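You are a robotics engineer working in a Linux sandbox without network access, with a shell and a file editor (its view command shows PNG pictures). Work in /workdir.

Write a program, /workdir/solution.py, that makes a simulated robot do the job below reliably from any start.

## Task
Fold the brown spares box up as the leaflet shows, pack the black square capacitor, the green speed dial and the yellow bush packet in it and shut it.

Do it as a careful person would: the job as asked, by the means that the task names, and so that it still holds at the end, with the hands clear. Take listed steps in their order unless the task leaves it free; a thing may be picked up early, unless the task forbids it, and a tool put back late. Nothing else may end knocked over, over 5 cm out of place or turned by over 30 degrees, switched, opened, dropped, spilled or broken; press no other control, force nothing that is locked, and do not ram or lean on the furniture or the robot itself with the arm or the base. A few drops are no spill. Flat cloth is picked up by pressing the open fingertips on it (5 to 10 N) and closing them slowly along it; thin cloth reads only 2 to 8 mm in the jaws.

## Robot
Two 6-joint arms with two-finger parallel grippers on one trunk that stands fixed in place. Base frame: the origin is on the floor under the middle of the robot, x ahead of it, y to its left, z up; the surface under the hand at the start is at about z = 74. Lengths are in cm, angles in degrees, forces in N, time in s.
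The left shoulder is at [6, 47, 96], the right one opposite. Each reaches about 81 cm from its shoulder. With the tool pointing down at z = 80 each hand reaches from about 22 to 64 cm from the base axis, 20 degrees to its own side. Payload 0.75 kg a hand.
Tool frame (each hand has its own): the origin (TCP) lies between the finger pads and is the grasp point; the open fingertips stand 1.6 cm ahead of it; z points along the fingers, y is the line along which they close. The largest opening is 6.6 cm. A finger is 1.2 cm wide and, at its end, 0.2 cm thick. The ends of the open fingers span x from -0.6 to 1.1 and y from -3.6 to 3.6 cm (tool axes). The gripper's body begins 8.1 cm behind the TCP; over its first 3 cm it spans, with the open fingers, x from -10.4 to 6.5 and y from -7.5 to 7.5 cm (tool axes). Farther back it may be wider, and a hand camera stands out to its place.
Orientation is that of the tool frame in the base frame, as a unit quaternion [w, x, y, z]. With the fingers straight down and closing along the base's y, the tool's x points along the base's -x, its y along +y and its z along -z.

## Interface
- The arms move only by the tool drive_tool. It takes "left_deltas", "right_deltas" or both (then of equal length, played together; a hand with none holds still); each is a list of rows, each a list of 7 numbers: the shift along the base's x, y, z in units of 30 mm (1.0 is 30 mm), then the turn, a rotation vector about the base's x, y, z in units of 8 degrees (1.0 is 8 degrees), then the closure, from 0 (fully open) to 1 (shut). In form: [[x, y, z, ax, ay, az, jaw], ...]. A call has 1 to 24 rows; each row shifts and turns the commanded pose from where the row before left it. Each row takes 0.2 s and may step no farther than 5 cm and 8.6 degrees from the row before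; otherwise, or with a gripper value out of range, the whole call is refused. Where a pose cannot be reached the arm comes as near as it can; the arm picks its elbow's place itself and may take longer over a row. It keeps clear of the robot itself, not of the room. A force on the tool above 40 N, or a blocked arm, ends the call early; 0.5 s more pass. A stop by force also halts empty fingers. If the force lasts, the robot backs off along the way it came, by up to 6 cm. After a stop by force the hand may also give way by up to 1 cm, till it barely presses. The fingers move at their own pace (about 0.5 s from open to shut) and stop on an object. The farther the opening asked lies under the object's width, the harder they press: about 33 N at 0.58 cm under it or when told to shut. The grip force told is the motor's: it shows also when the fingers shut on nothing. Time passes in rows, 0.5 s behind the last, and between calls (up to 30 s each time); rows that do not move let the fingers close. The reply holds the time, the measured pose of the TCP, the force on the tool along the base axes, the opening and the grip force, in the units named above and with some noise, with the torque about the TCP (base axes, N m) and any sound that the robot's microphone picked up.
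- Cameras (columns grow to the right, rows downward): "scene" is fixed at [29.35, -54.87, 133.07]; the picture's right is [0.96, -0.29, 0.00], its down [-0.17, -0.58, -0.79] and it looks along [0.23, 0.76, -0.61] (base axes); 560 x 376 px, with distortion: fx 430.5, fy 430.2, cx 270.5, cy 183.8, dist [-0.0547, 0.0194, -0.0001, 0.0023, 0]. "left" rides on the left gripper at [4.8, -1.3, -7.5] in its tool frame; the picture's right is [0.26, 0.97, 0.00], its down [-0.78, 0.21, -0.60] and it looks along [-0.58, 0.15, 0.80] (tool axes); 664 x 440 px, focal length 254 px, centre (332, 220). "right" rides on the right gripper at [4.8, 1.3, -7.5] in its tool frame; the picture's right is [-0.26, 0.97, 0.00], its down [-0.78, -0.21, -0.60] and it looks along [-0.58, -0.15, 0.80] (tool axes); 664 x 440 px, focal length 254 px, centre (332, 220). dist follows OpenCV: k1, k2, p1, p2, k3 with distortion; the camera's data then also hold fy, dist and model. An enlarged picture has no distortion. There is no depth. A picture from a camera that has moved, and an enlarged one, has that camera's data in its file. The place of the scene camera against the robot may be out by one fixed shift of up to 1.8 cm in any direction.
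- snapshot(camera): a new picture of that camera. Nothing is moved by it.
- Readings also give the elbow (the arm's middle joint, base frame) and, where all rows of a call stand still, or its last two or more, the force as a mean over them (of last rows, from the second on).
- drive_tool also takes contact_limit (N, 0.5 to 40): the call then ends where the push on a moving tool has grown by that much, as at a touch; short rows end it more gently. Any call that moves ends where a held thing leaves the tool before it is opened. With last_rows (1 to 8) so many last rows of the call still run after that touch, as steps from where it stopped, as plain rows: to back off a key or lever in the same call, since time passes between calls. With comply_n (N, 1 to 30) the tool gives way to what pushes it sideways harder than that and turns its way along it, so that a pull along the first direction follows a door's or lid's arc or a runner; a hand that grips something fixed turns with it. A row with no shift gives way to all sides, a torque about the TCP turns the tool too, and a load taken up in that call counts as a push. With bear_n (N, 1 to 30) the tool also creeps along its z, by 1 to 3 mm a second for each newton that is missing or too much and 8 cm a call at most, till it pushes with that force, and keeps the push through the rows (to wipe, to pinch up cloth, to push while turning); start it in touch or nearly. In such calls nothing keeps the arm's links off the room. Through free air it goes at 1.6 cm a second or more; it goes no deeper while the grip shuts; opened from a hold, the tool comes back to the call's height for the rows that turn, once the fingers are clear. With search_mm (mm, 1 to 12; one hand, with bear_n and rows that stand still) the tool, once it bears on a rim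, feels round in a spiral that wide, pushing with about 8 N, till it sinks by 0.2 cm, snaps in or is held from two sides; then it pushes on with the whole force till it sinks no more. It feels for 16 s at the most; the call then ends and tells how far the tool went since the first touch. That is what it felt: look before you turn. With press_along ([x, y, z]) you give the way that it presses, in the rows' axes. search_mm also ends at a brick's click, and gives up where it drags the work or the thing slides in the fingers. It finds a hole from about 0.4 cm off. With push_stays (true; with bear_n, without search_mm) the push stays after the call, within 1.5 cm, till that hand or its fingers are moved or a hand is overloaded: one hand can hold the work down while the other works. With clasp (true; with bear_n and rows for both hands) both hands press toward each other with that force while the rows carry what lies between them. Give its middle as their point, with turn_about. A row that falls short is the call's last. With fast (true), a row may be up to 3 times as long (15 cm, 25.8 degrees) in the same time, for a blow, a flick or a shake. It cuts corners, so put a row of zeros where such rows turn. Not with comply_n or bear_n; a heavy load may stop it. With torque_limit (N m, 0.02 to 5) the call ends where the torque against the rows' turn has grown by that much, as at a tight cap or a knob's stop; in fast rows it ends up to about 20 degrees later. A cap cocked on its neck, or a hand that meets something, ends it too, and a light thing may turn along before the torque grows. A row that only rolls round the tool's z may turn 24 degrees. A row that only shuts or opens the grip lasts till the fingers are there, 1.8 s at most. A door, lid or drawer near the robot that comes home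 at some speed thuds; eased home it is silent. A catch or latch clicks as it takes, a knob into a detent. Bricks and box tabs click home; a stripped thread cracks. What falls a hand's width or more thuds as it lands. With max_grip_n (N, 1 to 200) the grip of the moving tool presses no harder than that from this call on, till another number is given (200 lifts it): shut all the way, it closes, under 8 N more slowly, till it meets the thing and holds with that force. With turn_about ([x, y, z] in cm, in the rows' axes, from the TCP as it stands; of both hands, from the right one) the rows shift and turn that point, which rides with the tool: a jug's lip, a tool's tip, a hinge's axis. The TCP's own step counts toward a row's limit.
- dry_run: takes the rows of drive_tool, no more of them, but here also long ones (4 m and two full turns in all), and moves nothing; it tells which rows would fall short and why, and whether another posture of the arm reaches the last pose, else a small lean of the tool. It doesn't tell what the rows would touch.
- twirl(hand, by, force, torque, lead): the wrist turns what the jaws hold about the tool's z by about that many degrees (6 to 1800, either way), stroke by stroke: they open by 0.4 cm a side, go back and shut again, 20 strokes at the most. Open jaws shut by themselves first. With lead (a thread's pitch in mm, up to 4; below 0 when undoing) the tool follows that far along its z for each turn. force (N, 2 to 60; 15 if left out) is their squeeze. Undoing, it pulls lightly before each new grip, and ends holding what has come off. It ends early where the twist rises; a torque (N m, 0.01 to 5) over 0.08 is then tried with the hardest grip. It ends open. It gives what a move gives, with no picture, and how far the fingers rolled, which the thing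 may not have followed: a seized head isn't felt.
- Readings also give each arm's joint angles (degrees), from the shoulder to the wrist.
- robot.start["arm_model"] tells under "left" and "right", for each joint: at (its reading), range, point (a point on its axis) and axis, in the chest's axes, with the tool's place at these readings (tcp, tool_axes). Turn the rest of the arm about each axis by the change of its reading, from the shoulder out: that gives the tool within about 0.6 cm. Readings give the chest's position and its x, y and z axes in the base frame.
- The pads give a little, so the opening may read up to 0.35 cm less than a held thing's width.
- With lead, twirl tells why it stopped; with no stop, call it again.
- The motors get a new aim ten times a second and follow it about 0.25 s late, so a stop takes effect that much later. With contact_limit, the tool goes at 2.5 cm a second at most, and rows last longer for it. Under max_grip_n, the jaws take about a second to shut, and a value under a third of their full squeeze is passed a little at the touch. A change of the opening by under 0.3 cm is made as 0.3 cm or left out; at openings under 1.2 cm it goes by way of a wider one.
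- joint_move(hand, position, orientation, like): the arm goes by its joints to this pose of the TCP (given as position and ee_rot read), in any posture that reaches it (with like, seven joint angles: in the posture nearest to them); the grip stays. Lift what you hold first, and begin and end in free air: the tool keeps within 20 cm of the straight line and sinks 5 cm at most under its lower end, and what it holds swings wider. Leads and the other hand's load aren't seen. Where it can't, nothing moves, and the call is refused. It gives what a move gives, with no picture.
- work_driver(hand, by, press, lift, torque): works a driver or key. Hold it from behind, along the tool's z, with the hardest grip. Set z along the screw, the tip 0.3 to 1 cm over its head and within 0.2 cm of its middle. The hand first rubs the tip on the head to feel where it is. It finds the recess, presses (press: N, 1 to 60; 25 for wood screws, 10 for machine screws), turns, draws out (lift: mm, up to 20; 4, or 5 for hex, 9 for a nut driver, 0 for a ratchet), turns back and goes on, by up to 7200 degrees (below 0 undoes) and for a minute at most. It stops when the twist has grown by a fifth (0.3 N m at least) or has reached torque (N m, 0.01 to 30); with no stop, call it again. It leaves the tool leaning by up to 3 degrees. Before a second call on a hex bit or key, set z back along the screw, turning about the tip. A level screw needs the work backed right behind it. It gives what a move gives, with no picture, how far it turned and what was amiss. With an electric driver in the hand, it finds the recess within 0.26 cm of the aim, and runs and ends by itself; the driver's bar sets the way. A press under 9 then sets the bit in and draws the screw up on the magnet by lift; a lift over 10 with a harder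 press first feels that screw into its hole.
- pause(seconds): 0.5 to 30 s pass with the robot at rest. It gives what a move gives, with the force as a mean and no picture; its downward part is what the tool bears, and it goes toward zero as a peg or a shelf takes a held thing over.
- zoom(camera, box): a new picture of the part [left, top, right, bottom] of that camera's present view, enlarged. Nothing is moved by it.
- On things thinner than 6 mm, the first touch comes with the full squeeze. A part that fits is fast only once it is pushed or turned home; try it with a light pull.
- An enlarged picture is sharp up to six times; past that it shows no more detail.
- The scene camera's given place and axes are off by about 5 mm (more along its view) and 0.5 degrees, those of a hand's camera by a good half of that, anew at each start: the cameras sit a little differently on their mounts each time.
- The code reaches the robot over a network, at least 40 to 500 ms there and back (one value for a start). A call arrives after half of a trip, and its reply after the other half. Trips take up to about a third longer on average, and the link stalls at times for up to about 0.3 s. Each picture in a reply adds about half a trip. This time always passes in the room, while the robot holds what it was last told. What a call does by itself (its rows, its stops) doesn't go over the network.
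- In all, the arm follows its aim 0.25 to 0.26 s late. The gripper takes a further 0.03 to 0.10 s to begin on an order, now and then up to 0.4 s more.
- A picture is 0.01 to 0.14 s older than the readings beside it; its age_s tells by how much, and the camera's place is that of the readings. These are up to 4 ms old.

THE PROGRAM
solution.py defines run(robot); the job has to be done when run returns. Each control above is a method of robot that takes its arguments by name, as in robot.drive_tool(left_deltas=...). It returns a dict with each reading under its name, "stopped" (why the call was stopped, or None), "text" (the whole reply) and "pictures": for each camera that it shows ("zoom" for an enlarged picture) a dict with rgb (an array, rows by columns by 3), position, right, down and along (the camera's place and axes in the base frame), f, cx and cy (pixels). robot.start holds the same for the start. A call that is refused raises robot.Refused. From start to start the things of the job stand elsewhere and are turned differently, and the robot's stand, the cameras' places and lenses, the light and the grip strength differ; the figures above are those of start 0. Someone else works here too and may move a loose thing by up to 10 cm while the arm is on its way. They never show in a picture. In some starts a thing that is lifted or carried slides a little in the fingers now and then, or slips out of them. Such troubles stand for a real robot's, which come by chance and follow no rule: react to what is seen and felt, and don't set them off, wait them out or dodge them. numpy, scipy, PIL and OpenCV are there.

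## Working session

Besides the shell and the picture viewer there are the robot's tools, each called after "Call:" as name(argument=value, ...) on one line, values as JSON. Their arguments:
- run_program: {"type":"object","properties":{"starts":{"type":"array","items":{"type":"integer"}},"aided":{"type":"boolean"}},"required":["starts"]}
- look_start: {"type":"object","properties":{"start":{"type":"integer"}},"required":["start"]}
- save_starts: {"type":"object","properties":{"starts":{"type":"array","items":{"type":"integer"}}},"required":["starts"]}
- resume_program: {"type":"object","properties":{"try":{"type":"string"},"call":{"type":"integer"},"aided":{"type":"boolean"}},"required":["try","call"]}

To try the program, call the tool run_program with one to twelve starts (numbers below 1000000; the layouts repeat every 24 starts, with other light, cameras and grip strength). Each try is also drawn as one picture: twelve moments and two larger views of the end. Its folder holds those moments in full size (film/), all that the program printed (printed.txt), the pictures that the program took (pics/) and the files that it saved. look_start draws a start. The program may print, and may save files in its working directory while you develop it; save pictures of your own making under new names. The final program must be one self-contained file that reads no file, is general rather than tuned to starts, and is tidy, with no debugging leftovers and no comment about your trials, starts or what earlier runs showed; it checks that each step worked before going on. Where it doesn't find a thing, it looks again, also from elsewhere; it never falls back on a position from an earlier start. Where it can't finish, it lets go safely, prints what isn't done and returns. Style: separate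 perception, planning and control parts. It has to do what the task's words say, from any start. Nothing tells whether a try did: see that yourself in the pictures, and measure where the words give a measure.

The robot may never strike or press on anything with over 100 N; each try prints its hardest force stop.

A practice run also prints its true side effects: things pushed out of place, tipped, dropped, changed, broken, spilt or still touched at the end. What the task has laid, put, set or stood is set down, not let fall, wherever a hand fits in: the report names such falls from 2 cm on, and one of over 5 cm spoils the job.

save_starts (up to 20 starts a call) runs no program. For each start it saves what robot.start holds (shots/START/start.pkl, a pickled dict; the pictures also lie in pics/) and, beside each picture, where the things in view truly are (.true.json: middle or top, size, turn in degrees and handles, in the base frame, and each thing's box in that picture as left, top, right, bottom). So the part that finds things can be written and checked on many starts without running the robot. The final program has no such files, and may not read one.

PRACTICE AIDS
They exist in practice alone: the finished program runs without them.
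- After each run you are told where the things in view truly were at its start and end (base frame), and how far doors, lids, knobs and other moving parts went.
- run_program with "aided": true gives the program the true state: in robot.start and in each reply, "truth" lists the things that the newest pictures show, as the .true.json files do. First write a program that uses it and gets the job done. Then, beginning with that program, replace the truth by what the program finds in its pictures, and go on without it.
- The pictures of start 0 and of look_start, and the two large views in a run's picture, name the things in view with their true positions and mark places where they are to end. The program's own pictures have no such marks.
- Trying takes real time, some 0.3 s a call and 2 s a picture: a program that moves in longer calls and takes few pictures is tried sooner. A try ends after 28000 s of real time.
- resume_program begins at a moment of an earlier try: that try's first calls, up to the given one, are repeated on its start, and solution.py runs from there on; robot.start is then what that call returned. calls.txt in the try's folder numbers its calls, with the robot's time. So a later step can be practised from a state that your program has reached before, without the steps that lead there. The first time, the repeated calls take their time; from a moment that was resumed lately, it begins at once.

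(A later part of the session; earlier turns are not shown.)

```bash
cd /workdir/dev; cat plan.py
```

```text
from itertools import product
from scipy.spatial.distance import cdist
from geom import *

# ---------------------------------------------------------------- planning

PLATFORM_X, PLATFORM_Z = 19.5, 85.0      # the robot's own body, with the room that it wants
CLEAR_Z = TABLE_Z + 9                    # fingertips travel at least this high
WORK_Y = (-24, 50)                       # the stretch of the table that is free
LEAST_EASE = 0.2
SKEWS = (12, -12, 24, -24)


def lean(tilt, heading, roll=0.0):
    """Tool axes with the fingers tilted from the vertical toward a heading."""
    out = vec(cosd(heading), sind(heading), 0)
    return frame(out * sind(tilt) - UP * cosd(tilt), np.cross(UP, out)) @ turn(UP, roll)


def pad_axes(inward, tilt, skew, finger, twist=0.0):
    """Tool axes with that finger's pad facing inward, and upward by tilt.

    The tool leans sideways by skew; twist brings the lower corner of the fingertip to the fore."""
    across = np.cross(UP, inward)
    normal = inward * cosd(tilt) + UP * sind(tilt) + across * np.sign(skew) * np.tan(np.radians(twist))
    down = inward * sind(tilt) - UP * cosd(tilt)
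    return frame(down * cosd(skew) + across * sind(skew), -finger * normal)


def bearing_of(side, point):
    reach = point - SHOULDER[side]
    return np.degrees(np.arctan2(reach[1], reach[0]))


def signs(name):
    """On which side of the box (far: 1) and at which end (back: 1) a panel is."""
    return (1 if 'far' in name else -1), (-1 if 'front' in name else 1)


def placed(balls, position, axes):
    return np.c_[balls[:, :3] @ axes.T + position, balls[:, 3]]


def arm_balls(side, q, width):
    position, axes, _, pivots = chain(side, q)
    forearm = np.c_[np.linspace(pivots[3], pivots[2], 7)[1:], np.full(6, 3.2)]
    return np.vstack([placed(gripper_balls(side, width), position, axes), forearm])


def gap(balls, others):
    return (cdist(balls[:, :3], others[:, :3]) - balls[:, 3:] - others[:, 3]).min()


def gap_to_points(balls, points):
    return (cdist(balls[:, :3], points).min(1) - balls[:, 3]).min()


def gap_to_platform(balls):
    return (np.linalg.norm(np.maximum(balls[:, [0, 2]] - (PLATFORM_X, PLATFORM_Z), 0), axis=1) - balls[:, 3]).min()


def height_of(balls):
    """How high the balls stay over the table, and over whatever may stand beside the stretch that the box needs."""
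    beside = np.maximum(WORK_Y[0] - balls[:, 1], balls[:, 1] - WORK_Y[1])
    height, clutter = balls[:, 2] - TABLE_Z, np.where(balls[:, 1] > 0, 8.5, 5.0)
    return (np.minimum(height, np.hypot(np.minimum(beside, 0), np.maximum(height - clutter, 0))) - balls[:, 3]).min()


class Stance:
    """One way to take a fingertip through some steps, and how much room the arm has on it.

    It begins at a ready point above the first step. ease is the scarcest margin, as a share of what is wanted."""

    def __init__(self, side, finger, steps, rims, ready=None):
        self.side, self.finger, self.steps, self.axes = side, finger, steps, steps[0].axes
        first = steps[0].point
        self.ready = replace(steps[0], point=vec(*first[:2], max(CLEAR_Z, first[2] + 3.5)) if ready is None else ready)
        self.ease, margins, balls, postures = -np.inf, [], [], []
        for step in [self.ready] + steps[:-1:max(1, len(steps) // 4)] + steps[-1:]:
            position = step.point - step.axes @ fingertip(finger, step.width)
            q = inverse(side, position, step.axes)
            if q is None or postures and np.abs(q - postures[-1]).max() > 120:
                return
            stretch = np.linalg.norm(position - step.axes[:, 2] * HAND - SHOULDER[side])
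            margins += [(60.3 - stretch) / 2.5, (JOINT_HIGH[1] - q[1]) / 8, (JOINT_HIGH[4] - q[4]) / 10,
                        (175 - np.abs(q[[2, 3, 5]]).max()) / 15, (q[4] - 5) / 12]
            postures.append(q)
            balls.append(arm_balls(side, q, step.width))
        self.start, self.balls = postures[0], np.vstack(balls)
        self.ease = min(*margins, gap_to_platform(self.balls) + 0.5, height_of(self.balls) / 2.5, gap_to_points(self.balls, rims) / 2)

    def follow_box(self, old, new):
        """Carries the steps along with a box that has shifted."""
        spin = new.axes @ old.axes.T
        self.steps = [replace(step, point=new.at(*old.local(step.point)), axes=spin @ step.axes) for step in self.steps]


def best(stances):
    """The stance with most room; earlier ones win where there is plenty."""
    stance = max(stances, key=lambda s: min(s.ease, 1.2))
    if stance.ease < LEAST_EASE:
        raise Trouble('no arm can get at it there')
    return stance


def rate_pairs(firsts, seconds):
    usable = [[s for s in stances if s.ease > 0] for stances in (firsts, seconds)]
    top = (0.0, None, None)
    for a, b in product(*usable):
        if min(a.ease, b.ease, 1.3) > top[0]:
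            top = max(top, (min(a.ease, b.ease, (gap(a.balls, b.balls) - 1.5) / 3, 1.3), a, b), key=lambda pair: pair[0])
    return top


def best_pair(firsts, seconds):
    """The two stances, one for each arm, that leave most room."""
    ease, first, second = rate_pairs(firsts, seconds)
    if ease < LEAST_EASE:
        raise Trouble('the arms cannot get at it there')
    return first, second


def resting(side):
    s = 1 if side == 'left' else -1
    point = vec(33, s * 30, 99)
    return Stance(side, 0, [Step(point, lean(10, -s * 30), OPEN)], ZERO[None], ready=point)


HOME = {side: resting(side).start for side in SHOULDER}


def plan_route(now, goals, widths, rims):
    """Joint angles through which the arms swing to their goals, clear of each other and of all on the table."""
    def room(state):
        balls = {side: np.vstack([arm_balls(side, q, widths[side]), placed(finger_balls(widths[side]), *forward(side, q))])
                 for side, q in state.items()}
        moving = np.vstack([balls[side] for side in goals])
        return min(gap(*balls.values()) - 4, height_of(moving) - 6, gap_to_points(moving, rims) - 2, gap_to_platform(moving) - 0.5)

    def raised(state):
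        poses = {side: forward(side, state[side]) for side in goals}
        higher = {side: inverse(side, p + UP * np.clip(98 - p[2], 0, 10), R) for side, (p, R) in poses.items()}
        return state | {side: q for side, q in higher.items() if q is not None and np.abs(q - state[side]).max() < 60}

    mix = lambda left, right: {'left': left['left'], 'right': right['right']}
    end, home = now | goals, now | {side: HOME[side] for side in goals}
    wanted, rated = min(0, room(now), room(end)) - 0.3, []
    for a, b in ((now, end), (raised(now), raised(end))):
        for between in ([], [mix(b, a)], [mix(a, b)], [mix(home, a), mix(home, b)], [mix(a, home), mix(b, home)],
                        [home, mix(home, b)], [home, mix(b, home)]):
            states = [now, a, *between, b, end]
            legs = [(p, q) for p, q in zip(states, states[1:]) if any(np.abs(p[s] - q[s]).max() > 0.05 for s in goals)]
            least = min((room({s: p[s] + (q[s] - p[s]) * share for s in p}) for p, q in legs
                         for share in np.linspace(0.05, 1, 14)), default=0.0)
            rated.append((least, [{side: q[side] for side in goals} for _, q in legs]))
            if least >= wanted:
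                return rated[-1][1]
    least, route = max(rated, key=lambda pair: pair[0])
    if least < wanted - 2.5:
        raise Trouble('there is no clear way for the arms')
    return route


def viewing(side, target, tilt, heading, distance, across, rims):
    """A stance in which the camera has the target in the part of its picture that the fingers leave clear."""
    sight = lean(tilt, heading)[:, 2]
    axes = frame(sight, across) @ turn(Y, 13) @ turn(UP, 15 if side == 'left' else -15)
    point = target - sight * distance + axes @ (fingertip(0, OPEN) - CAMERA[side])
    return Stance(side, 0, [Step(point, axes, OPEN)], rims, ready=point)


def plan_look(box, focus, distance):
    """Two views of the box, one from each side."""
    target, rims = box.at(*focus, 2), box.rims()
    views = {'left': product((25, 33, 42), (-90, -70, -50, -30)), 'right': product((28, 36, 44), (55, 35, 75, 15))}
    return best_pair(*[[viewing(side, target, *view, distance, box.axes @ Y, rims) for view in own] for side, own in views.items()])


def plan_peek(box, fold, holder):
    """A slanting view of a lifted panel for the working hand, while the other holds on."""
    target, s = fold.point(box, fold.pry_at, 0) + box.axes @ fold.inward * 4, 1 if fold.worker == 'right' else -1
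    views = [viewing(fold.worker, target, tilt, box.yaw + s * heading, 33, box.axes @ Y, box.rims())
             for heading, tilt in product((45, 60, 30, 75), (40, 33, 48))]
    return best_pair(views, [holder])[0]


def plan_calibration(box):
    """Pairs of views of the flat blank with the wrists turned in many ways."""
    rims, pairs = box.rims(), []
    for tilt, aside, roll, distance in ((12, 0, 60, 24), (40, 25, 120, 30), (42, -30, 20, 26), (20, -20, -60, 30), (38, 20, -120, 24)):
        options = []
        for side, y, s in (('left', 17, 1), ('right', -7, -1)):
            target = box.at(0, y)
            headings = [bearing_of(side, target) + s * (aside + more) for more in (0, -25, 25)]
            options.append([viewing(side, target, tilt + more, heading, distance, lean(0, heading, s * roll)[:, 1], rims)
                            for more, heading in product((0, 8, 16, 24), headings)])
        ease, *pair = rate_pairs(*options)
        if ease > 0.3:
            pairs.append(pair)
    return pairs


def pressing_stances(side, points, rims, tilts=(15, 23, 30, 37, 45)):
    """Ways to press with the shut fingers on these points."""
    heading = bearing_of(side, points[0])
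    return [Stance(side, 0, [Step(p, lean(tilt, heading + aside, roll), 0.0) for p in points], rims)
            for tilt, aside, roll in product(tilts, (0, -20, 20, -40, 40), (0, -45, 45, -90, 90, -140, 140))]


def holders(side, box, spots, rims=None):
    rims = box.rims() if rims is None else rims
    return [stance for spot in spots for stance in pressing_stances(side, [box.at(*spot, CARD)], rims)]


def plan_drag(box, goal):
    """Both hands press on the blank and slide it."""
    rims = np.vstack([box.rims(), goal.rims()])
    front = (-11.5, -5) if box.angles['inner'] < 5 else (-2, -5) if box.angles['front'] < 20 else (2, -1)
    spots = {'right': product((0, 4, -3), front), 'left': product((0, 4), (19, 15, 23))}
    options = [[stance for spot in own for stance in
                pressing_stances(side, [box.at(*spot, CARD), goal.at(*spot, CARD)], rims, (15, 23, 30, 37))]
               for side, own in spots.items()]
    return best_pair(*options)


@dataclass
class Fold:
    """A panel that is lifted off the table and folded over. Places are in the box frame."""
    name: str
    inward: np.ndarray
    width: float
    pry_at: tuple
    crease_at: tuple
    hold_at: tuple
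    worker: str
    tilts: tuple

    def point(self, box, at, angle):
        """Where the pad's tip is when it holds the panel at this angle."""
        hinge, inward = box.at(*at, CARD / 2), box.axes @ self.inward
        out = -inward * cosd(angle) + UP * sind(angle)
        if angle <= 90:
            return hinge + out * self.width - UP * min(1.3, self.width * sind(angle)) - inward * 0.15
        return hinge + out * (self.width - 1.3) + (-inward * sind(angle) - UP * cosd(angle)) * 0.25


FOLDS = {fold.name: fold for fold in (
    Fold('far side', -X, 5.25, (HALF, -2), (HALF, 5), ((-5, -5), (-5, -2), (-3, -3)), 'left', (12,)),
    Fold('near side', X, 5.25, (-HALF, -2), (-HALF, 5), ((5, -5), (5, -2), (5, 0), (3, -3)), 'left', (10,)),
    Fold('inner', Y, 5.15, (0, -13.8), (0, -13.8), ((0, 4), (0, 2)), 'right', (20,)),
    Fold('far wing', -X, 4.42, (WING_X, 20.5), (WING_X, 24), ((-5.5, 16.5), (-5.5, 19)), 'left', (12,)),
    Fold('near wing', X, 4.42, (-WING_X, 20.5), (-WING_X, 23), ((2, 16.5), (4, 18), (4, 20.5)), 'left', (10, 20)),
    Fold('flap', -Y, 4.49, (-1, FLAP_Y), (1, FLAP_Y), ((-3, 16.5), (0, 16.5)), 'left', (25,)),
)}


def plan_fold(box, fold, limit):
    inward = box.axes @ fold.inward
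    path = [fold.point(box, fold.pry_at, 0) - inward * 1.2, fold.point(box, fold.pry_at, 70),
            fold.point(box, fold.crease_at, 30) - inward * 1.5, fold.point(box, fold.crease_at, limit)]
    rims = box.rims([name for name in PANELS if fold.name in (name, PANELS[name][0])])
    workers = [Stance(fold.worker, finger, [Step(p, pad_axes(inward, tilt, skew, finger, 15), OPEN) for p in path], rims)
               for tilt, skew, finger in product(fold.tilts, SKEWS, (1, -1))]
    return best_pair(workers, holders(OTHER[fold.worker], box, fold.hold_at))


def ear_point(box, name, angle, lever=4.4):
    """Where a fingertip is when it holds the ear at this angle from outside."""
    s, e = signs(name)
    wall = box.angles[PANELS[name][0]]
    hinge = vec(s * (HALF + 1.6 * cosd(wall)), e * EAR_Y, 1.7)
    flat, inward = Y * e, vec(-s * sind(wall), 0, cosd(wall))
    along, outside = flat * cosd(angle) + inward * sind(angle), flat * sind(angle) - inward * cosd(angle)
    x, y, _ = hinge + along * lever + outside * (0.15 + 0.7 * abs(sind(angle)))
    return box.at(x, y, np.interp(angle, (0, 35, 70, 150), (2.7, 3.0, 2.5, 1.7)))


def plan_ear(box, name):
    s, e = signs(name)
    side = 'left' if e > 0 else 'right'
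    rims, inward = box.rims([name]), -s * box.axes @ X
    path = [ear_point(box, name, min(box.angles[name] - 40, 20), 5.5), ear_point(box, name, 90), ear_point(box, name, 130)]
    workers = [Stance(side, finger, [Step(p, pad_axes(inward, 10, skew * s * e, finger), width)
                                     for p, width in zip(path, (OPEN, 3.5, 3.5))], rims)
               for skew, finger in product((20, 28, 12), (1, -1))]
    return best_pair(workers, holders(OTHER[side], box, [(-s * x, -e * y) for x, y in ((2, 3), (2, 11), (4, -3))], rims))


def plan_nudge(box, name, angle):
    """The shut fingers lean a standing side wall over to this angle."""
    s, _ = signs(name)
    outside = 1 if angle > box.angles[name] else -1
    inward, rims = -s * box.axes @ X, box.rims([name, name.replace('side', 'back ear')])
    spot = lambda a, off: box.at(s * (HALF + WALL * cosd(a) + outside * off), 4.5, 4.2)
    path = [spot(box.angles[name], 2.2), spot(angle, 0.5)]
    workers = [Stance('left', 0, [Step(p, pad_axes(inward, 8, skew * s, finger), 0.0) for p in path], rims)
               for skew, finger in product((20, 28, 12, 36), (1, -1))]
    return best_pair(workers, holders('right', box, [(-s * x, y) for x, y in ((2, -3), (2, 0), (4, 3))]))


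def plan_pull(box):
    """The right hand stands the inner wall up, pinches it and draws the front wall up by it."""
    rims, inward, fold = box.rims(WALLS), box.axes @ Y, FOLDS['inner']
    along = lambda a: vec(0, -cosd(a), sind(a))

    def pinch(front, tilt):
        crease = vec(0, -HALF, CARD / 2) + WALL * along(front) + 0.67 * along((front + 90 - tilt) / 2)
        return box.at(*(crease + np.interp(front, (0, 25), (3.0, 2.1)) * along(90 - tilt)))

    workers = []
    for skew, finger in product((0, *SKEWS), (1, -1)):
        axes = lambda tilt: pad_axes(inward, tilt, skew, finger)
        steps = [Step(fold.point(box, (0, -14.1), box.angles['inner']) - inward * 1.8, axes(15), OPEN)]
        steps += [Step(pinch(front, tilt), axes(tilt), 0.0) for front, tilt in zip(np.linspace(0, 84, 9), np.linspace(15, 2, 9))]
        workers.append(Stance('right', finger, steps, rims))
    return best_pair(workers, holders('left', box, ((0, -2), (0, 0)), rims))


# The leading fingertip's way over the front wall: y from the wall's foot, z, the tool's tilt, the opening.
ROLL = ((-8.5, 7.5, 30, 0), (-5.2, 8.3, 30, 0), (-3.2, 9.0, 30, 0), (-1.2, 9.3, 30, 2), (0.6, 9.0, 30, 4), (1.7, 8.3, 30, 5.5),
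        (2.2, 7.6, 28, 5.5), (2.5, 6.9, 26, 5.3), (2.8, 6.0, 23, 5.0), (3.0, 5.0, 19, 4.6), (3.2, 4.0, 14, 4.2),
        (3.2, 3.0, 9, 3.9), (3.0, 2.0, 4, 3.6), (2.7, 1.4, 0, 3.2))


def plan_roll(box):
    """The right hand rolls the inner wall over and clamps it; the left holds the base and then presses on the rim."""
    rims, inward = box.rims(WALLS), box.axes @ Y
    holding, pressers = holders('left', box, ((0, 2), (0, 4)), rims), []
    for tilt, aside, x, roll in product((66, 62), (0, 15, -15, 30), (4.5, -4.5, 6, -6), (0, 90, -90)):
        axes, point = lean(tilt, box.yaw - 90 + aside, roll), box.at(x, -HALF - 0.8, 6.0)
        pressers.append(Stance('left', 0, [Step(point, axes, 0.0)], rims, ready=point - axes[:, 2] * 6 + UP * 4))
    plans = []
    for x, skew, finger in product((0, -2, 2, -4, 4), (0, *SKEWS), (1, -1)):
        steps = [Step(box.at(x, y - HALF, z), pad_axes(inward, tilt, skew, -finger), width) for y, z, tilt, width in ROLL]
        worker = Stance('right', finger, steps, rims)
        if worker.ease > 0:
            point = box.at(x, 0.8 - HALF, 1.5)
            clamp = Stance('right', finger, [Step(point, steps[-1].axes, 1.5)], rims, ready=point)
            (a, _, holder), (b, _, presser) = rate_pairs([worker], holding), rate_pairs([clamp], pressers)
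            plans.append((min(a, b), worker, holder, presser))
    ease, *plan = max(plans, key=lambda plan: plan[0], default=[0])
    if ease < LEAST_EASE:
        raise Trouble('the arms cannot get at the front wall there')
    return plan


def plan_carry(box, goal):
    """The right hand takes the finished tray by its front wall."""
    rims = box.rims((*WALLS, 'near front ear', 'far front ear'))
    return best(Stance('right', 0, [Step(b.at(0, -7.8, 2.2), pad_axes(b.axes @ Y, 0, skew, finger), 3.5) for b in (box, goal)], rims)
                for skew, finger in product((0, *SKEWS), (1, -1)))


def plan_item_look(box, target):
    """Two views of a spot on the table, both from the robot's side."""
    rims = box.rims()
    return best_pair(*[[viewing(side, target + Y * s * 5, tilt, -s * heading, distance, Y, rims)
                        for distance, tilt, heading in product((36, 42), (25, 35, 45), (30, 50, 10))]
                       for side, s in (('left', 1), ('right', -1))])


def reaching(side, spot, tilt, heading, roll, width, obstacles, lift=0.0):
    """A stance with upright pads on both sides of a spot on the table."""
    axes = lean(tilt, heading, roll)
    point = spot + axes[:, 2] * vec(0.9, 0.9, 0) + UP * (0.6 * sind(tilt) + lift)
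    stance = Stance(side, 0, [Step(point, axes, width)], obstacles, ready=vec(*(point - axes[:, 2] * 9)[:2], CLEAR_Z + 1 + lift))
    fingers = placed(finger_balls(width), point - axes @ fingertip(0, width), axes)
    stance.ease = min(stance.ease, gap_to_points(fingers, obstacles) / 0.6)
    return stance


def plan_pack(box, item, others):
    """How to take the item, and how to set it down in a free quarter of the box."""
    walls = [box.at(*box.local(point)[:2], z) for point in box.rims() if point[2] > TABLE_Z + 4.5 for z in (1, 2.5, 4, 5.4)]
    obstacles = np.vstack(walls + [part for other in others for part in other.parts()])
    slots = [box.at(x, y, CARD) for x, y in product((3.2, -3.2), (3.3, -2.4))]
    slots = [slot for slot in slots if all(np.linalg.norm(slot - other.place) > 4.4 for other in others)]
    takes = []
    for side, tilt, roll, quarter, off in product(SHOULDER, (0, 12, 22, 32, 40, 47, 54), (0, 180), range(4), (0, 12, -12, 24, -24, 36, -36)):
        length, width = item.size[quarter % 2], item.size[1 - quarter % 2]
        span = min(width * cosd(off) + length * abs(sind(off)), np.hypot(length, width))
        take = reaching(side, item.place, tilt, item.yaw + 90 * quarter + off, roll, min(OPEN, max(span, 2 * item.foot) + 2.6), obstacles)
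        if take.ease > 0:
            takes.append((min(take.ease, 0.9) - abs(off) / 60 - 0.5 * (quarter % 2) - tilt / 150, take, tilt, roll, width))
    for _, take, tilt, roll, width in sorted(takes, key=lambda option: -option[0])[:10]:
        puts = [reaching(take.side, slot, tilt - less, bearing_of(take.side, slot) + aside, roll, width + 1.4, obstacles, 2.2 * sind(less))
                for less, aside, slot in product((0, 10, 20, 30), (0, 25, -25, 50, -50), slots) if less <= tilt]
        put = max(puts, key=lambda stance: min(stance.ease, 0.9), default=None)
        if put and put.ease > LEAST_EASE:
            take.ready, put.ready = replace(take.ready, width=OPEN), replace(put.ready, width=0.0)
            return take, put
    raise Trouble(f'no hand can get at the {item.name}')


def lid_edge(box, angle, radius=20.6):
    """A point on the back wall and lid, swung up together about the back wall's foot."""
    return box.at(0, HALF + radius * cosd(angle), CARD / 2 + radius * sind(angle))


def lid_face(box, angle, radius=11.0):
    """Where a fingertip pushes on the outside of the lid while the back wall stands upright."""
    return box.at(0, HALF - radius * sind(angle) + 0.5 * cosd(angle), 5.47 + radius * cosd(angle) + 0.5 * sind(angle))


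def on_lid(box, point):
    """The lid's angle, and the distance from its crease, for a fingertip that pushes on it."""
    _, y, z = box.local(point) - vec(0, HALF, 5.47)
    return np.degrees(np.arctan2(-y, z) + 0.5 / np.hypot(y, z)), np.hypot(y, z)


def flap_face(box, lid, flap, radius):
    """Where a fingertip pushes on the outside of the flap."""
    out = lambda angle: box.axes @ vec(0, -sind(angle), cosd(angle))
    return box.at(0, HALF, 5.47) + out(lid) * 15.3 + out(lid + flap) * radius + out(lid + flap - 90) * 0.4


def plan_lid_hold(box):
    """The right fingers lie across the near side wall, out of the lid's way."""
    rims = box.rims()
    return best(Stance('right', 0, [Step(box.at(-6.9, -3.7, 5.5), lean(tilt, box.yaw + heading, roll), 0.0)], rims)
                for tilt, heading, roll in product((55, 60, 50), (45, 30, 55), (180, 0)))


def plan_lid_lift(box):
    """The left hand pinches the flap and draws lid and back wall up by it."""
    inward, rims = box.axes @ Y, box.rims(['flap'])
    tilts = {a: np.interp(a, (0, 60), (box.angles['flap'] - 85, 32)) for a in range(0, 61, 10)}
    along = lambda tilt: UP * cosd(tilt) - inward * sind(tilt)
    grip = lambda a: lid_edge(box, a, 20.6 + min(a, 10) * 0.04) + along(tilts[a]) * 1.5
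    return best(Stance('left', 0, [Step(grip(a), pad_axes(inward, tilt, skew, finger), 4.0) for a, tilt in tilts.items()], rims)
                for skew, finger in product((0, *SKEWS), (1, -1)))


def plan_lid_sweep(box):
    """The left fingers get behind the lid, stand the back wall up, and push the lid over."""
    inward, rims = box.axes @ Y, box.rims(PANELS)
    if box.angles['back'] + box.angles['lid'] < 70:
        under = lambda a: lid_edge(box, a, 20.5) - (inward * cosd(64) + UP * sind(64)) * np.interp(a, (22, 70), (4.5, 3.5)) + inward * 0.6
        path = [under(22) + inward * 4] + [under(a) for a in range(22, 71, 12)]
        path += [lid_edge(box, 77, 12), lid_edge(box, 88, 9), lid_face(box, 10, 6)]
    else:
        R, t = panel_poses(box.angles)['lid']
        path = [box.at(*(R @ vec(0, 19.5, -3) + t)), lid_face(box, np.clip(box.angles['lid'], 10, 22), 6)]
    path += [lid_face(box, 22, 9), lid_face(box, 34), lid_face(box, 44)]
    return best(Stance('left', 0, [Step(p, lean(tilt, box.yaw - 90 + aside, roll), 0.0) for p, tilt in
                                   [(p, 48) for p in path] + [(lid_face(box, 90), 35)]], rims, ready=path[0] + UP * 9 + inward * 3)
                for aside, roll in product((0, 15, 30), (180, 0)))


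# How the flap is tucked in: the lid's angle, the flap's angle, and how far from its crease the flap is pushed.
TUCK = ((60, 45, 3.0), (60, 70, 3.0), (60, 92, 3.0), (61, 114, 3.0), (67, 116, 3.0), (72, 113, 2.8), (76, 108, 2.4), (80, 100, 1.7))


def plan_tuck(box):
    """The right fingers push the flap in over the front wall."""
    rims = box.rims(PANELS)
    return best(Stance('right', 0, [Step(flap_face(box, *way), lean(tilt, box.yaw + heading, roll), 0.0) for way in TUCK],
                       rims, ready=box.at(0, -15, 14)) for tilt, heading, roll in product((45, 40, 35), (75, 60, 45), (180, 0)))


def plan_lift(box):
    return plan_lid_lift(box), plan_lid_hold(box)


def plan_shut(box):
    plan_tuck(box)
    return plan_lid_sweep(box), plan_lid_hold(box)
```

```bash
cd /workdir/dev; cat see.py
```

```text
import cv2
from copy import copy
from scipy.ndimage import gaussian_filter1d, uniform_filter1d
from scipy.optimize import minimize
from plan import *

# ---------------------------------------------------------------- perception

NAMES = list(PANELS)
HUE_STEP = 0.075        # log(green / red) of card over that of wood


def _lineage(name):
    return [name] + _lineage(PANELS[name][0]) if name else []


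def _edge_samples():
    """Points along all cuts, creases and slots of the flat blank: panel, place, direction."""
    lines = [(0, vec(s * 2.9, -7.36), vec(s * 6.1, -7.36)) for s in (1, -1)]
    for index, name in reversed(list(enumerate(NAMES))):
        outline = np.array(PANELS[name][3], float)
        lines += [(index, a, b) for a, b in zip(outline, np.roll(outline, -1, 0))]
    panels, places, directions = [], np.zeros((0, 2)), []
    for index, a, b in lines:
        count = int(np.linalg.norm(b - a) / 0.8)
        children = [np.float32(panel[3]) for panel in PANELS.values() if panel[0] == NAMES[index]]
        for place in a + np.outer(np.arange(count) + 0.5, b - a) / max(count, 1):
            if all(cv2.pointPolygonTest(child, tuple(place), True) < -0.05 for child in children):
                panels.append(index)
                directions.append([*unit(b - a), 0])
                places = np.vstack([places, place])
    return np.array(panels), np.c_[places, np.full(len(places), CARD / 2)], np.array(directions)


EDGE_PANEL, EDGE_PLACE, EDGE_DIRECTION = _edge_samples()
EDGE_MOVED_BY = np.array([[crease in _lineage(name) for crease in CREASES] for name in NAMES])[EDGE_PANEL]


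def _half_planes(outline):
    hull = cv2.convexHull(np.float32(outline))[:, 0].astype(float)
    along = np.roll(hull, -1, 0) - hull
    outward = along[:, ::-1] * (1, -1) / np.linalg.norm(along, axis=1)[:, None]
    return outward, (outward * hull).sum(1)


PANEL_BOUNDS = [_half_planes(panel[3]) for panel in PANELS.values()]


class Shape:
    """The box's edges, faces and creases in the base frame."""

    def __init__(self, box):
        poses = panel_poses(box.angles).values()
        self.turns = np.array([box.axes @ R for R, _ in poses])
        self.shifts = np.array([box.at(*t) for _, t in poses])
        self.points = np.einsum('nij,nj->ni', self.turns[EDGE_PANEL], EDGE_PLACE) + self.shifts[EDGE_PANEL]
        self.directions = np.einsum('nij,nj->ni', self.turns[EDGE_PANEL], EDGE_DIRECTION)
        placed = list(zip(PANELS.values(), self.turns, self.shifts))
        self.faces = [np.c_[panel[3], np.full(len(panel[3]), CARD / 2)] @ R.T + t for panel, R, t in placed]
        self.pivots = np.array([R @ vec(*panel[1], CARD / 2) + t for panel, R, t in placed[1:]])
        self.hinges = np.array([R @ panel[2] for panel, R, _ in placed[1:]])

    def faces_between(self, eye, point):
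        """The faces that have the eye on one side and the point on the other."""
        return [face for face, R in zip(self.faces, self.turns) if ((eye - face[0]) @ R[:, 2]) * ((point - face[0]) @ R[:, 2]) < 0]

    def hidden_from(self, eye):
        """Which edge points lie behind another panel."""
        hidden = np.zeros(len(self.points), bool)
        for index, (R, t, (outward, bound)) in enumerate(zip(self.turns, self.shifts, PANEL_BOUNDS)):
            start, ends = (eye - t) @ R - UP * CARD / 2, (self.points - t) @ R - UP * CARD / 2
            behind = (ends[:, 2] * np.sign(start[2]) < -0.1) & (EDGE_PANEL != index)
            hits = start + (ends[behind] - start) * (start[2] / (start[2] - ends[behind, 2]))[:, None]
            hidden[behind] |= (hits[:, :2] @ outward.T < bound + 0.1).all(1)
        return hidden


def finger_hulls(width):
    """Convex pieces that enclose the fingers, in the tool frame."""
    sections = ((2.0, 0.9, 0.5), (-3.0, 2.7, 2.3)), ((-2.4, 2.7, 5.5), (-5.0, 3.2, 6.0))
    return [np.array([(0.25 + a * half, s * (width / 2 + y), z) for z, half, back in piece for a in (1, -1) for y in (-0.3, back)])
            for piece in sections for s in (1, -1)]


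def disc(size):
    return cv2.getStructuringElement(cv2.MORPH_ELLIPSE, (size, size))


class View:
    """A hand camera's picture, and where it is believed to have been taken from."""

    def __init__(self, picture, arm, mount):
        self.side, self.joints, self.rgb = arm.side, arm.joints, picture['rgb']
        self.focal, self.middle = picture['f'], vec(picture['cx'], picture['cy'])
        (read_at, read_axes), (position, axes) = forward(arm.side, arm.joints - arm.error), forward(arm.side, arm.joints)
        spin = axes @ read_axes.T
        self.eye = position + spin @ (picture['position'] - read_at) + axes @ mount[:3]
        self.axes = rotation(axes @ mount[3:]) @ spin @ frame(picture['along'], picture['down'])
        logs = np.log(self.rgb.astype(np.float32) + 6)
        self.light, self.hue = logs.mean(2), logs[..., 1] - logs[..., 0]
        smooth = cv2.GaussianBlur(logs, (0, 0), 1.2)
        self.green, self.blue = smooth[..., 1] - smooth[..., 0], smooth[..., 2] - smooth[..., 1]
        self.brown = (self.blue < -0.14) & (self.light > 4.2)
        self.shade = smooth.mean(2) - (np.median(self.light[self.brown]) if self.brown.any() else 4.8)
        fingers = np.zeros(self.light.shape, np.uint8)
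        for hull in finger_hulls(arm.opening):
            cv2.fillConvexPoly(fingers, cv2.convexHull(np.int32(self.project(hull @ axes.T + position)[0])), 1)
        grey = (self.green + self.blue > -0.38) & (self.green < 0.25)
        self.black = cv2.morphologyEx(np.uint8((self.shade < -0.55) & (grey | (fingers > 0))), cv2.MORPH_OPEN, disc(3))
        _, blobs = cv2.connectedComponents(self.black)
        from_outside = np.isin(blobs, np.r_[blobs[-1], blobs[:, 0], blobs[:, -1]]) * self.black
        self.masks = {}
        self.fingers = cv2.dilate(from_outside & cv2.dilate(fingers, disc(15)), disc(7))
        self.clear = np.float32(1 - cv2.dilate(cv2.morphologyEx(self.black, cv2.MORPH_CLOSE, disc(11)), disc(5)))
        self.clear[[0, -1]] = self.clear[:, [0, -1]] = 0

    def moved(self, change):
        """The same picture, taken to be from a place shifted and turned by this much."""
        other = copy(self)
        other.eye, other.axes = self.eye + change[:3], rotation(change[3:]) @ self.axes
        return other

    def hue_counts(self):
        return np.histogram(cv2.GaussianBlur(self.hue, (0, 0), 2)[self.brown], 100, (-0.5, 0))[0]

    def tell_card(self, card_hue):
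        """How much each pixel looks like card: 1 for card, 0 for anything else, a half where it is too dark to say."""
        self.card_hue = card_hue
        hue = cv2.GaussianBlur(self.hue, (0, 0), 1.0) - card_hue
        card = np.interp(hue / HUE_STEP, (-0.85, -0.25, 0.6, 1.2), (0, 1, 1, 0)) * np.interp(self.blue, (-0.7, -0.55, -0.14, -0.08), (0, 1, 1, 0))
        lit = np.interp(self.shade, (-0.9, -0.45), (0, 1)) * self.clear
        self.card = np.float32(0.5 + (card - 0.5) * lit)

    def project(self, points):
        """Pixels, and pixels per centimetre there."""
        local = (points - self.eye) @ self.axes
        scale = self.focal / np.maximum(local[..., 2], 0.5)
        return self.middle + local[..., :2] * scale[..., None], scale

    def ground(self, pixels, height=0.0):
        """Where the rays of these pixels meet the level at this height over the table."""
        rays = np.concatenate([(pixels - self.middle) / self.focal, np.ones_like(pixels[..., :1])], -1) @ self.axes.T
        return self.eye + rays * ((TABLE_Z + height - self.eye[2]) / np.minimum(rays[..., 2:], -0.05))

    @staticmethod
    def sample(image, pixels, outside=0.0):
        grid = np.float32(pixels).reshape(len(pixels), -1, 2)
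        return cv2.remap(image, grid, None, cv2.INTER_LINEAR, borderValue=outside).reshape(pixels.shape[:-1])

    def coloured(self, colour):
        if colour not in self.masks:
            self.masks[colour] = self.pixels_of(colour)
        return self.masks[colour]

    def pixels_of(self, colour):
        """The pixels of this colour, judged against the browns of table and card, with their shaded borders."""
        brown = np.median(self.blue[self.brown])
        if colour == 'green':
            return np.float32(self.green > self.card_hue / 2 + 0.17) * (cv2.dilate(np.uint8(self.green > 0.3), disc(9)) > 0)
        if colour == 'yellow':
            core = (self.blue < brown - 0.3) & (self.green > self.card_hue - 0.06) | (self.blue < brown - 0.5)
        else:
            core = (self.green + self.blue > 0.6 * (self.card_hue + brown)) & (self.shade < 0.2) | (self.black > 0)
            core &= cv2.dilate(np.uint8(self.green > 0.25), disc(9)) == 0
        core = np.uint8(core & (self.fingers == 0))
        lit = cv2.morphologyEx(self.shade, cv2.MORPH_CLOSE, np.ones((25, 25))).clip(None, -0.1)
        return np.float32(core | cv2.dilate(core, disc(5)) & (self.shade < lit - 0.35) & (self.fingers == 0))

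    def silhouette(self, faces):
        mask = np.zeros(self.light.shape, np.float32)
        for face in faces:
            cv2.fillPoly(mask, [np.int32(self.project(face)[0] * 8)], 1, shift=3)
        return mask


class Sight:
    """The edge points of a shape that a view shows, with the direction across each in the picture."""

    def __init__(self, view, shape, chosen=True):
        self.view, self.shape = view, shape
        pixels, scale = view.project(shape.points)
        along = view.project(shape.points + shape.directions * 0.1)[0] - pixels
        length = np.linalg.norm(along, axis=1) + 1e-9
        shown = (view.sample(view.clear, pixels) > 0.99) & ~shape.hidden_from(view.eye) & (length > 0.02 * scale) & (scale < 60)
        shown &= chosen
        self.index = np.flatnonzero(shown)
        self.pixels, self.scale = pixels[shown], scale[shown]
        self.along = (along / length[:, None])[shown]
        self.across = self.along[:, ::-1] * (1, -1)
        self.weight = np.minimum(length / (0.1 * scale), 1)[shown]
        self.mask = view.silhouette(shape.faces)

    def profiles(self, image, offsets, outside=0.0):
        """The image across each edge, at these offsets in centimetres."""
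        steps = offsets[:, None, None] * self.across[:, None, None] + vec(-0.3, -0.1, 0.1, 0.3)[:, None] * self.along[:, None, None]
        return self.view.sample(image, self.pixels[:, None, None] + steps * self.scale[:, None, None, None], outside).mean(2)

    def polarity(self):
        """1 or -1 for points of the outline, by the side on which the box is; 0 for inner edges."""
        step = self.profiles(self.mask, vec(-0.7, -0.35, 0.35, 0.7)) @ vec(0.5, 0.5, -0.5, -0.5)
        return np.where(abs(step) > 0.7, np.sign(step), 0)

    def outline_strength(self, reach):
        """Where, within reach of each outline point, card gives way to something else."""
        offsets = np.arange(-reach - 0.8, reach + 0.81, 0.1)
        card = uniform_filter1d(self.profiles(self.view.card, offsets, 0.5), 7, axis=1)
        return offsets[8:-8], (card[:, 4:-12] - card[:, 12:-4]) * self.polarity()[:, None]

    def edge_strength(self, reach):
        """Steps in hue or light, and dark lines, within reach of each edge point; about 1 for a plain edge."""
        offsets = np.arange(-reach - 0.48, reach + 0.49, 0.06)
        light, hue = (self.profiles(image, offsets) for image in (self.view.light, self.view.hue))
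        slope = lambda profile: gaussian_filter1d(profile, 2.0, order=1, axis=1) * 7
        line = np.maximum(gaussian_filter1d(light - light.mean(), 3.0, order=2, axis=1), 0) * 35
        strength = np.sqrt((slope(hue) / HUE_STEP) ** 2 + (slope(light) / 0.3) ** 2 + (line / 0.2) ** 2)
        return offsets[8:-8], (strength * (self.profiles(self.view.clear, offsets).min(1) > 0.99)[:, None])[:, 8:-8]

    def matches(self, reach):
        """By how much each edge point is off across its edge, and how sure that is."""
        offsets, strength = self.outline_strength(reach) if reach > 0.6 else self.edge_strength(reach)
        peaks = np.zeros_like(strength)
        peaks[:, 1:-1] = strength[:, 1:-1] * ((strength[:, 1:-1] >= strength[:, 2:]) & (strength[:, 1:-1] >= strength[:, :-2]))
        best = (np.minimum(peaks, 1.5) * np.exp(-(offsets / reach) ** 2)).argmax(1)
        return offsets[best], np.clip(peaks[np.arange(len(best)), best] * 2 - 0.5, 0, 1) * self.weight

    def slopes(self, origin):
        """How each edge point moves across its edge with the box's x, y, yaw and creases, and with the camera's pose."""
        shape, view = self.shape, self.view
        points = shape.points[self.index]
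        local = (points - view.eye) @ view.axes
        normal = np.c_[self.across, -(self.across * local[:, :2]).sum(1) / local[:, 2]] @ view.axes.T
        swings = np.einsum('ijk,ik->ij', np.cross(shape.hinges, points[:, None] - shape.pivots), normal) * EDGE_MOVED_BY[self.index]
        by_box = np.c_[normal[:, :2], np.radians(np.cross(points - origin, normal)[:, 2]), np.radians(swings)]
        return by_box, -np.c_[normal, np.cross(points - view.eye, normal)]

    def agreement(self):
        """How well the picture bears the shape out: by its edges, and by the card within its outline."""
        edges = (np.minimum(self.edge_strength(0.15)[1].max(1), 1) - 0.45) @ self.weight if len(self.index) else 0.0
        scale = self.view.project(self.shape.shifts[0])[1]
        return edges + 0.5 * ((self.view.card - 0.5) * self.mask).sum() / max(scale, 6) ** 2

    def outline_found(self):
        """How many points of the outline the picture shows where they should be, and how many it could show."""
        if not len(self.index):
            return vec(0, 0)
        weight = self.weight * abs(self.polarity())
        return vec((self.outline_strength(0.25)[1].max(1) > 0.3) @ weight, weight.sum())


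def search(views, box, reach, spread):
    """The box, moved within reach (cm) and spread (degrees) to where its outline covers most card."""
    cell, half = 0.4, int((38 + reach) / 0.4)
    grid = (np.indices((2 * half + 1,) * 2).transpose(2, 1, 0) - half) * cell + box.origin[:2]
    cards = []
    for view in views:
        pixels, scale = view.project(np.dstack([grid, np.full(grid.shape[:2], TABLE_Z)]))
        cards.append(np.float32((view.sample(view.card, pixels, 0.5) - 0.5) * np.minimum(scale / 5, 1)))
    best = (-np.inf,)
    for yaw in box.yaw + np.arange(-spread, spread + 1, 2.5):
        faces, scores = Shape(Box(*box.origin[:2], yaw, box.angles)).faces, 0
        for view, card in zip(views, cards):
            mask = np.zeros((191, 191), np.float32)
            for face in faces:
                shadow = view.eye + (face - view.eye) * (view.eye[2] - TABLE_Z) / np.maximum(view.eye[2] - face[:, 2:], 2)
                cv2.fillPoly(mask, [np.int32(((shadow - box.origin)[:, :2] / cell + 95) * 8)], 1, shift=3)
            scores = scores + cv2.matchTemplate(card, mask - cv2.GaussianBlur(mask, (0, 0), 7) * 0.85, cv2.TM_CCORR)
        _, score, _, place = cv2.minMaxLoc(scores)
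        best = max(best, (score, *(box.origin[:2] + (vec(*place) - (half - 95)) * cell), yaw))
    return Box(*best[1:], box.angles)


COARSE, FINE = (2, 1.5, 1, 0.8), (0.5, 0.5, 0.3, 0.3)
VIEW_DOUBT = vec(0.25, 0.25, 0.25, 0.007, 0.007, 0.007)


class Fit:
    """The box and the cameras' poses, adjusted within their doubts till the edges match the pictures."""

    def __init__(self, views, box, doubts, reaches, view_doubt=VIEW_DOUBT):
        start, count = np.r_[box.origin[:2], box.yaw, [box.angles[name] for name in CREASES]], 3 + len(CREASES)
        prior = 1 / np.r_[doubts, np.tile(view_doubt, len(views))] ** 2
        change = np.zeros(len(prior))
        self.box, self.views, self.information = box, views, np.zeros((len(prior),) * 2)
        for reach in reaches:
            shape, blocks = Shape(self.box), []
            for k, view in enumerate(self.views):
                sight = Sight(view, shape)
                if len(sight.index):
                    slopes = np.zeros((len(sight.index), len(prior)))
                    slopes[:, :count], slopes[:, count + 6 * k:count + 6 * k + 6] = sight.slopes(self.box.origin)
                    blocks.append((slopes, *sight.matches(reach)))
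            if not blocks:
                break
            slopes, offsets, sure = map(np.concatenate, zip(*blocks))
            step = np.zeros(len(prior))
            for _ in range(4):
                weights = sure / (1 + ((offsets - slopes @ step) / (0.35 * reach)) ** 2) ** 2 / 0.3 ** 2
                self.information = slopes.T @ (slopes * weights[:, None])
                step = np.linalg.solve(self.information + np.diag(prior), slopes.T @ (weights * offsets) - prior * change)
            change += step
            values = start + change[:count]
            self.box = Box(*values[:3], dict(zip(CREASES, values[3:])))
            self.views = [view.moved(own) for view, own in zip(views, change[count:].reshape(-1, 6))]
        found, self.shown = sum(Sight(view, Shape(self.box)).outline_found() for view in self.views)
        self.quality = found / (self.shown + 5)


def scan(views, box, name, options):
    """The box with that one of the optional angles, at this crease and beyond it, which the pictures bear out best."""
    chosen = EDGE_MOVED_BY[:, CREASES.index(name)]
    boxes = [box.folded(angles) for angles in options]
    return max(boxes, key=lambda box: sum(Sight(view, shape, chosen).agreement() for shape in [Shape(box)] for view in views))


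def rescan(views, box, unsure):
    """Tries the unsure creases through their ranges."""
    span = lambda name, step: np.arange(unsure[name][0], unsure[name][1] + 1, step)
    for outer, beyond in (('front', 'inner'), ('back', 'lid')):
        if outer in unsure and beyond in unsure:
            box = scan(views, box, outer, [{outer: a, beyond: b} for a in span(outer, 6.0) for b in span(beyond, 10.0)])
    for name in sorted(unsure, key=CREASES.index):
        box = scan(views, box, name, [{name: angle} for angle in span(name, 3.0)])
    return box


def doubts_of(box, shift, spin, bend):
    """Doubts of the box's x, y, yaw and creases; a crease that has never been bent is flat."""
    return np.r_[shift, shift, spin, [bend if abs(box.angles[name]) > 3 and name != 'top' else min(bend, 0.7) for name in CREASES]]


class Patch:
    """The part of a view round a spot on the table: which pixels have an item's colour, which may hide it,
    and how much of its setting is the brown of table or card."""

    def __init__(self, view, item, shape):
        middle, scale = view.project(item.place + UP)
        self.view, self.zoom, self.corner = view, 8 / scale, middle - 7 * scale
        grid = np.indices((112, 112)).transpose(2, 1, 0) / self.zoom + self.corner
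        self.coloured = cv2.morphologyEx(view.sample(view.coloured(item.colour), grid), cv2.MORPH_CLOSE, disc(13))
        screen = np.maximum(view.silhouette(shape.faces_between(view.eye, item.place + UP)), view.fingers)
        self.shown = np.maximum(1 - view.sample(screen, grid, 1.0), self.coloured)
        ring = cv2.circle(np.zeros((112, 112), np.uint8), (56, 56), 34, 1, 12) > 0
        self.setting = view.sample(np.float32(view.blue < np.median(view.blue[view.brown]) * 0.6), grid)[ring].mean()

    def overlap(self, item):
        """The area that the item's outline shares with its colour, and the area that the two cover together."""
        mask = np.zeros((224, 224), np.uint8)
        for part in item.parts():
            pixels = (self.view.project(part)[0] - self.corner) * self.zoom * 2 + 0.5
            cv2.fillConvexPoly(mask, cv2.convexHull(np.int32(pixels * 8)), 255, shift=3)
        mask = cv2.resize(mask, (112, 112), interpolation=cv2.INTER_AREA)
        counted, mask = self.shown * (cv2.dilate(mask, np.ones((17, 17))) > 0), mask / 255
        return vec((np.minimum(mask, self.coloured) * counted).sum(), (np.maximum(mask, self.coloured) * counted).sum())


def ridge_strength(view, item):
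    """How plain the long edges of the item's top are in the picture."""
    top, across = item.parts()[0][:4], turn(UP, item.yaw) @ Y
    points = np.vstack([np.linspace(top[0], top[1], 12)[2:-2], np.linspace(top[2], top[3], 12)[2:-2]])
    pixels = view.project(points[:, None] + np.linspace(-0.3, 0.3, 5)[:, None] * across)[0]
    profiles = view.sample(view.light, pixels).reshape(2, -1, 5).mean(1)
    return np.abs(np.diff(profiles)).sum() * (view.sample(view.coloured(item.colour), pixels).mean() > 0.5)


def fit_item(views, item, shape):
    """The item, shifted and turned till its outline matches its colour in the pictures, and how well it then does."""
    patches = [Patch(view, item, shape) for view in views]
    posed = lambda v: replace(item, place=item.place + vec(v[0], v[1], 0), yaw=v[2] * 30)

    def mismatch(v):
        shared, covered = sum(patch.overlap(posed(v)) for patch in patches)
        return -shared / (covered + 60)

    def improved(v):
        return minimize(mismatch, v, method='Nelder-Mead', options={'initial_simplex': v + 0.5 * np.eye(4, 3), 'xatol': 0.03, 'fatol': 0.002}).x

    v = improved(vec(0, 0, item.yaw / 30))
    v = improved(min((vec(v[0], v[1], yaw) for yaw in np.arange(0, 6, 0.5)), key=mismatch))
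    if item.foot:
        v = min((vec(v[0], v[1], yaw) for yaw in np.arange(0, 6, 0.2)),
                key=lambda v: mismatch(v) - 0.1 * np.mean([ridge_strength(view, posed(v)) for view in views]))
    return -mismatch(v) * min(1, max(patch.setting for patch in patches) / 0.7), posed(v)


def find_item(views, item, box, middle, reach):
    """The item where the pictures show it within reach of a spot, or None."""
    cells = np.arange(-reach, reach + 0.1, 0.5)
    grid = np.stack(np.meshgrid(cells, cells, [1.0]), -1)[:, :, 0] + vec(*middle[:2], TABLE_Z)
    votes = np.zeros(grid.shape[:2], np.float32)
    for view in views:
        mask = cv2.morphologyEx(np.uint8(view.sample(view.coloured(item.colour), view.project(grid)[0]) > 0.5), cv2.MORPH_OPEN, disc(3))
        _, blobs, stats, _ = cv2.connectedComponentsWithStats(mask)
        votes += mask * (stats[blobs, cv2.CC_STAT_AREA] < 240)
    peaks = cv2.GaussianBlur(votes, (0, 0), 3)
    peaks *= (peaks == cv2.dilate(peaks, disc(11))) & (grid[..., 1] > WORK_Y[0]) & (grid[..., 1] < WORK_Y[1])
    spots = [grid.reshape(-1, 3)[k] - UP for k in np.argsort(-peaks, axis=None)[:6] if peaks.flat[k] > 0.2]
    fits = [fit_item(views, replace(item, place=spot + UP * CARD * box.covers(spot)), Shape(box)) for spot in spots]
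    match, found = max(fits, key=lambda fit: fit[0], default=(0, None))
    return found if match > 0.58 else None


class Eyes:
    """Keeps track of the box through the hand cameras."""

    def __init__(self, robot, arms):
        self.robot, self.arms = robot, arms
        self.mounts = {side: np.zeros(6) for side in arms}
        self.hues = {side: np.zeros(100) for side in arms}

    def take(self, side):
        """A new view. The card's hue is found from the pair of peaks that wood and card make among all hues seen."""
        view = View(self.robot.snapshot(camera=side)['pictures'][side], self.arms[side], self.mounts[side])
        self.hues[side] += view.hue_counts()
        counts = gaussian_filter1d(self.hues[side], 2)
        view.tell_card(-0.5 + 0.005 * ((counts[15:] * counts[:-15]).argmax() + 15.5))
        return view

    @staticmethod
    def resect(view, box, reach, spread):
        """Where the camera was, if the box lies as believed."""
        seen = search([view], box, reach, spread)
        spin = box.axes @ seen.axes.T
        moved = view.moved(np.r_[box.at(*seen.local(view.eye)) - view.eye, rotvec(spin)])
        return Fit([moved], box, doubts_of(box, 0.01, 0.01, 0.01), COARSE + COARSE[2:] + FINE, vec(2, 2, 2, 0.1, 0.1, 0.1))

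    def discover(self, views, guess):
        """The flat blank, roughly, from cameras that are not calibrated yet; None if no view shows it."""
        boxes = [search([view], guess, 22, 60) for view in views]
        found = [box for view, box in zip(views, boxes) if self.resect(view, box, 2, 2.5).quality > 0.6]
        return Box(*np.mean([(*box.origin[:2], box.yaw) for box in found], 0)) if found else None

    def calibrate(self, views, box):
        """Finds each arm's joint errors and camera mount from views of the flat blank; None if too few show it."""
        spread = np.r_[np.radians([0.7, 0.7, 0.7, 2, 2, 2]), [0.3] * 3, np.radians([0.4] * 3)]
        prior, noise = np.diag(1 / np.r_[spread, spread, 3, 3, 0.2] ** 2), np.diag(vec(0.15, 0.15, 0.15, 0.004, 0.004, 0.004) ** 2)
        cases = []
        for view in views:
            fit = self.resect(view, box, 7, 10)
            if fit.quality > 0.6 and fit.shown > 25:
                _, tool, axes, pivots = chain(view.side, view.joints)
                slopes, first = np.zeros((6, 27)), 12 * list(self.arms).index(view.side)
                slopes[:, first:first + 6] = np.vstack([np.cross(axes, view.eye - pivots).T, axes.T])
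                slopes[:, first + 6:first + 12] = np.kron(np.eye(2), tool)
                slopes[:2, 24:26], slopes[:, 26] = -np.eye(2), -np.r_[np.cross(UP, view.eye - box.origin), UP]
                error = np.r_[fit.views[0].eye - view.eye, rotvec(fit.views[0].axes @ view.axes.T)]
                weight = np.linalg.inv(np.linalg.inv(fit.information[-6:, -6:] + 1e-3 * np.eye(6)) + noise)
                cases.append((slopes, weight, error, view.side))
        if min(sum(case[3] == side for case in cases) for side in self.arms) < 3:
            return None
        trust = np.ones(len(cases))
        for _ in range(6):
            x = np.linalg.solve(prior + sum(t * J.T @ W @ J for t, (J, W, _, _) in zip(trust, cases)),
                                sum(t * J.T @ W @ e for t, (J, W, e, _) in zip(trust, cases)))
            trust = [1 / (1 + (e - J @ x) @ W @ (e - J @ x) / 15) for J, W, e, _ in cases]
        for side, own in zip(self.arms, x[:24].reshape(2, 12)):
            self.arms[side].correct(np.degrees(own[:6]))
            self.mounts[side] = self.mounts[side] + own[6:]
        self.trust = trust
        return Box(*(box.origin[:2] + x[24:26]), box.yaw + np.degrees(x[26]))

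    def track(self, views, box, unsure):
        """The box as it is now; unsure gives the range of angles of each crease that may have been bent."""
        best, unsure = None, {name: (60, 100) for name in SIDES if box.angles[name] > 50} | unsure
        for reach, spread in ((4, 10), (15, 40)):
            found = search(views, box, reach, spread)
            fit = Fit(views, found, doubts_of(found, 2, 5, 4), COARSE[1:] + FINE[:2])
            found = rescan(fit.views, fit.box.folded(box.angles), unsure)
            fit = Fit(views, found, doubts_of(found, 1, 2, 3), FINE)
            best = max(best or fit, fit, key=lambda fit: fit.quality)
            if best.quality > 0.6:
                break
        return best

    def confirm(self, views, box, unsure):
        """The box as views from close by show it, if it is still about where it was."""
        box = rescan(views, box, unsure)
        fit = Fit(views, box, doubts_of(box, 0.5, 1.5, 1.5), COARSE[2:] + FINE)
        fit.box = fit.box.folded({name: angle for name, angle in box.angles.items() if name not in unsure})
        return fit
```

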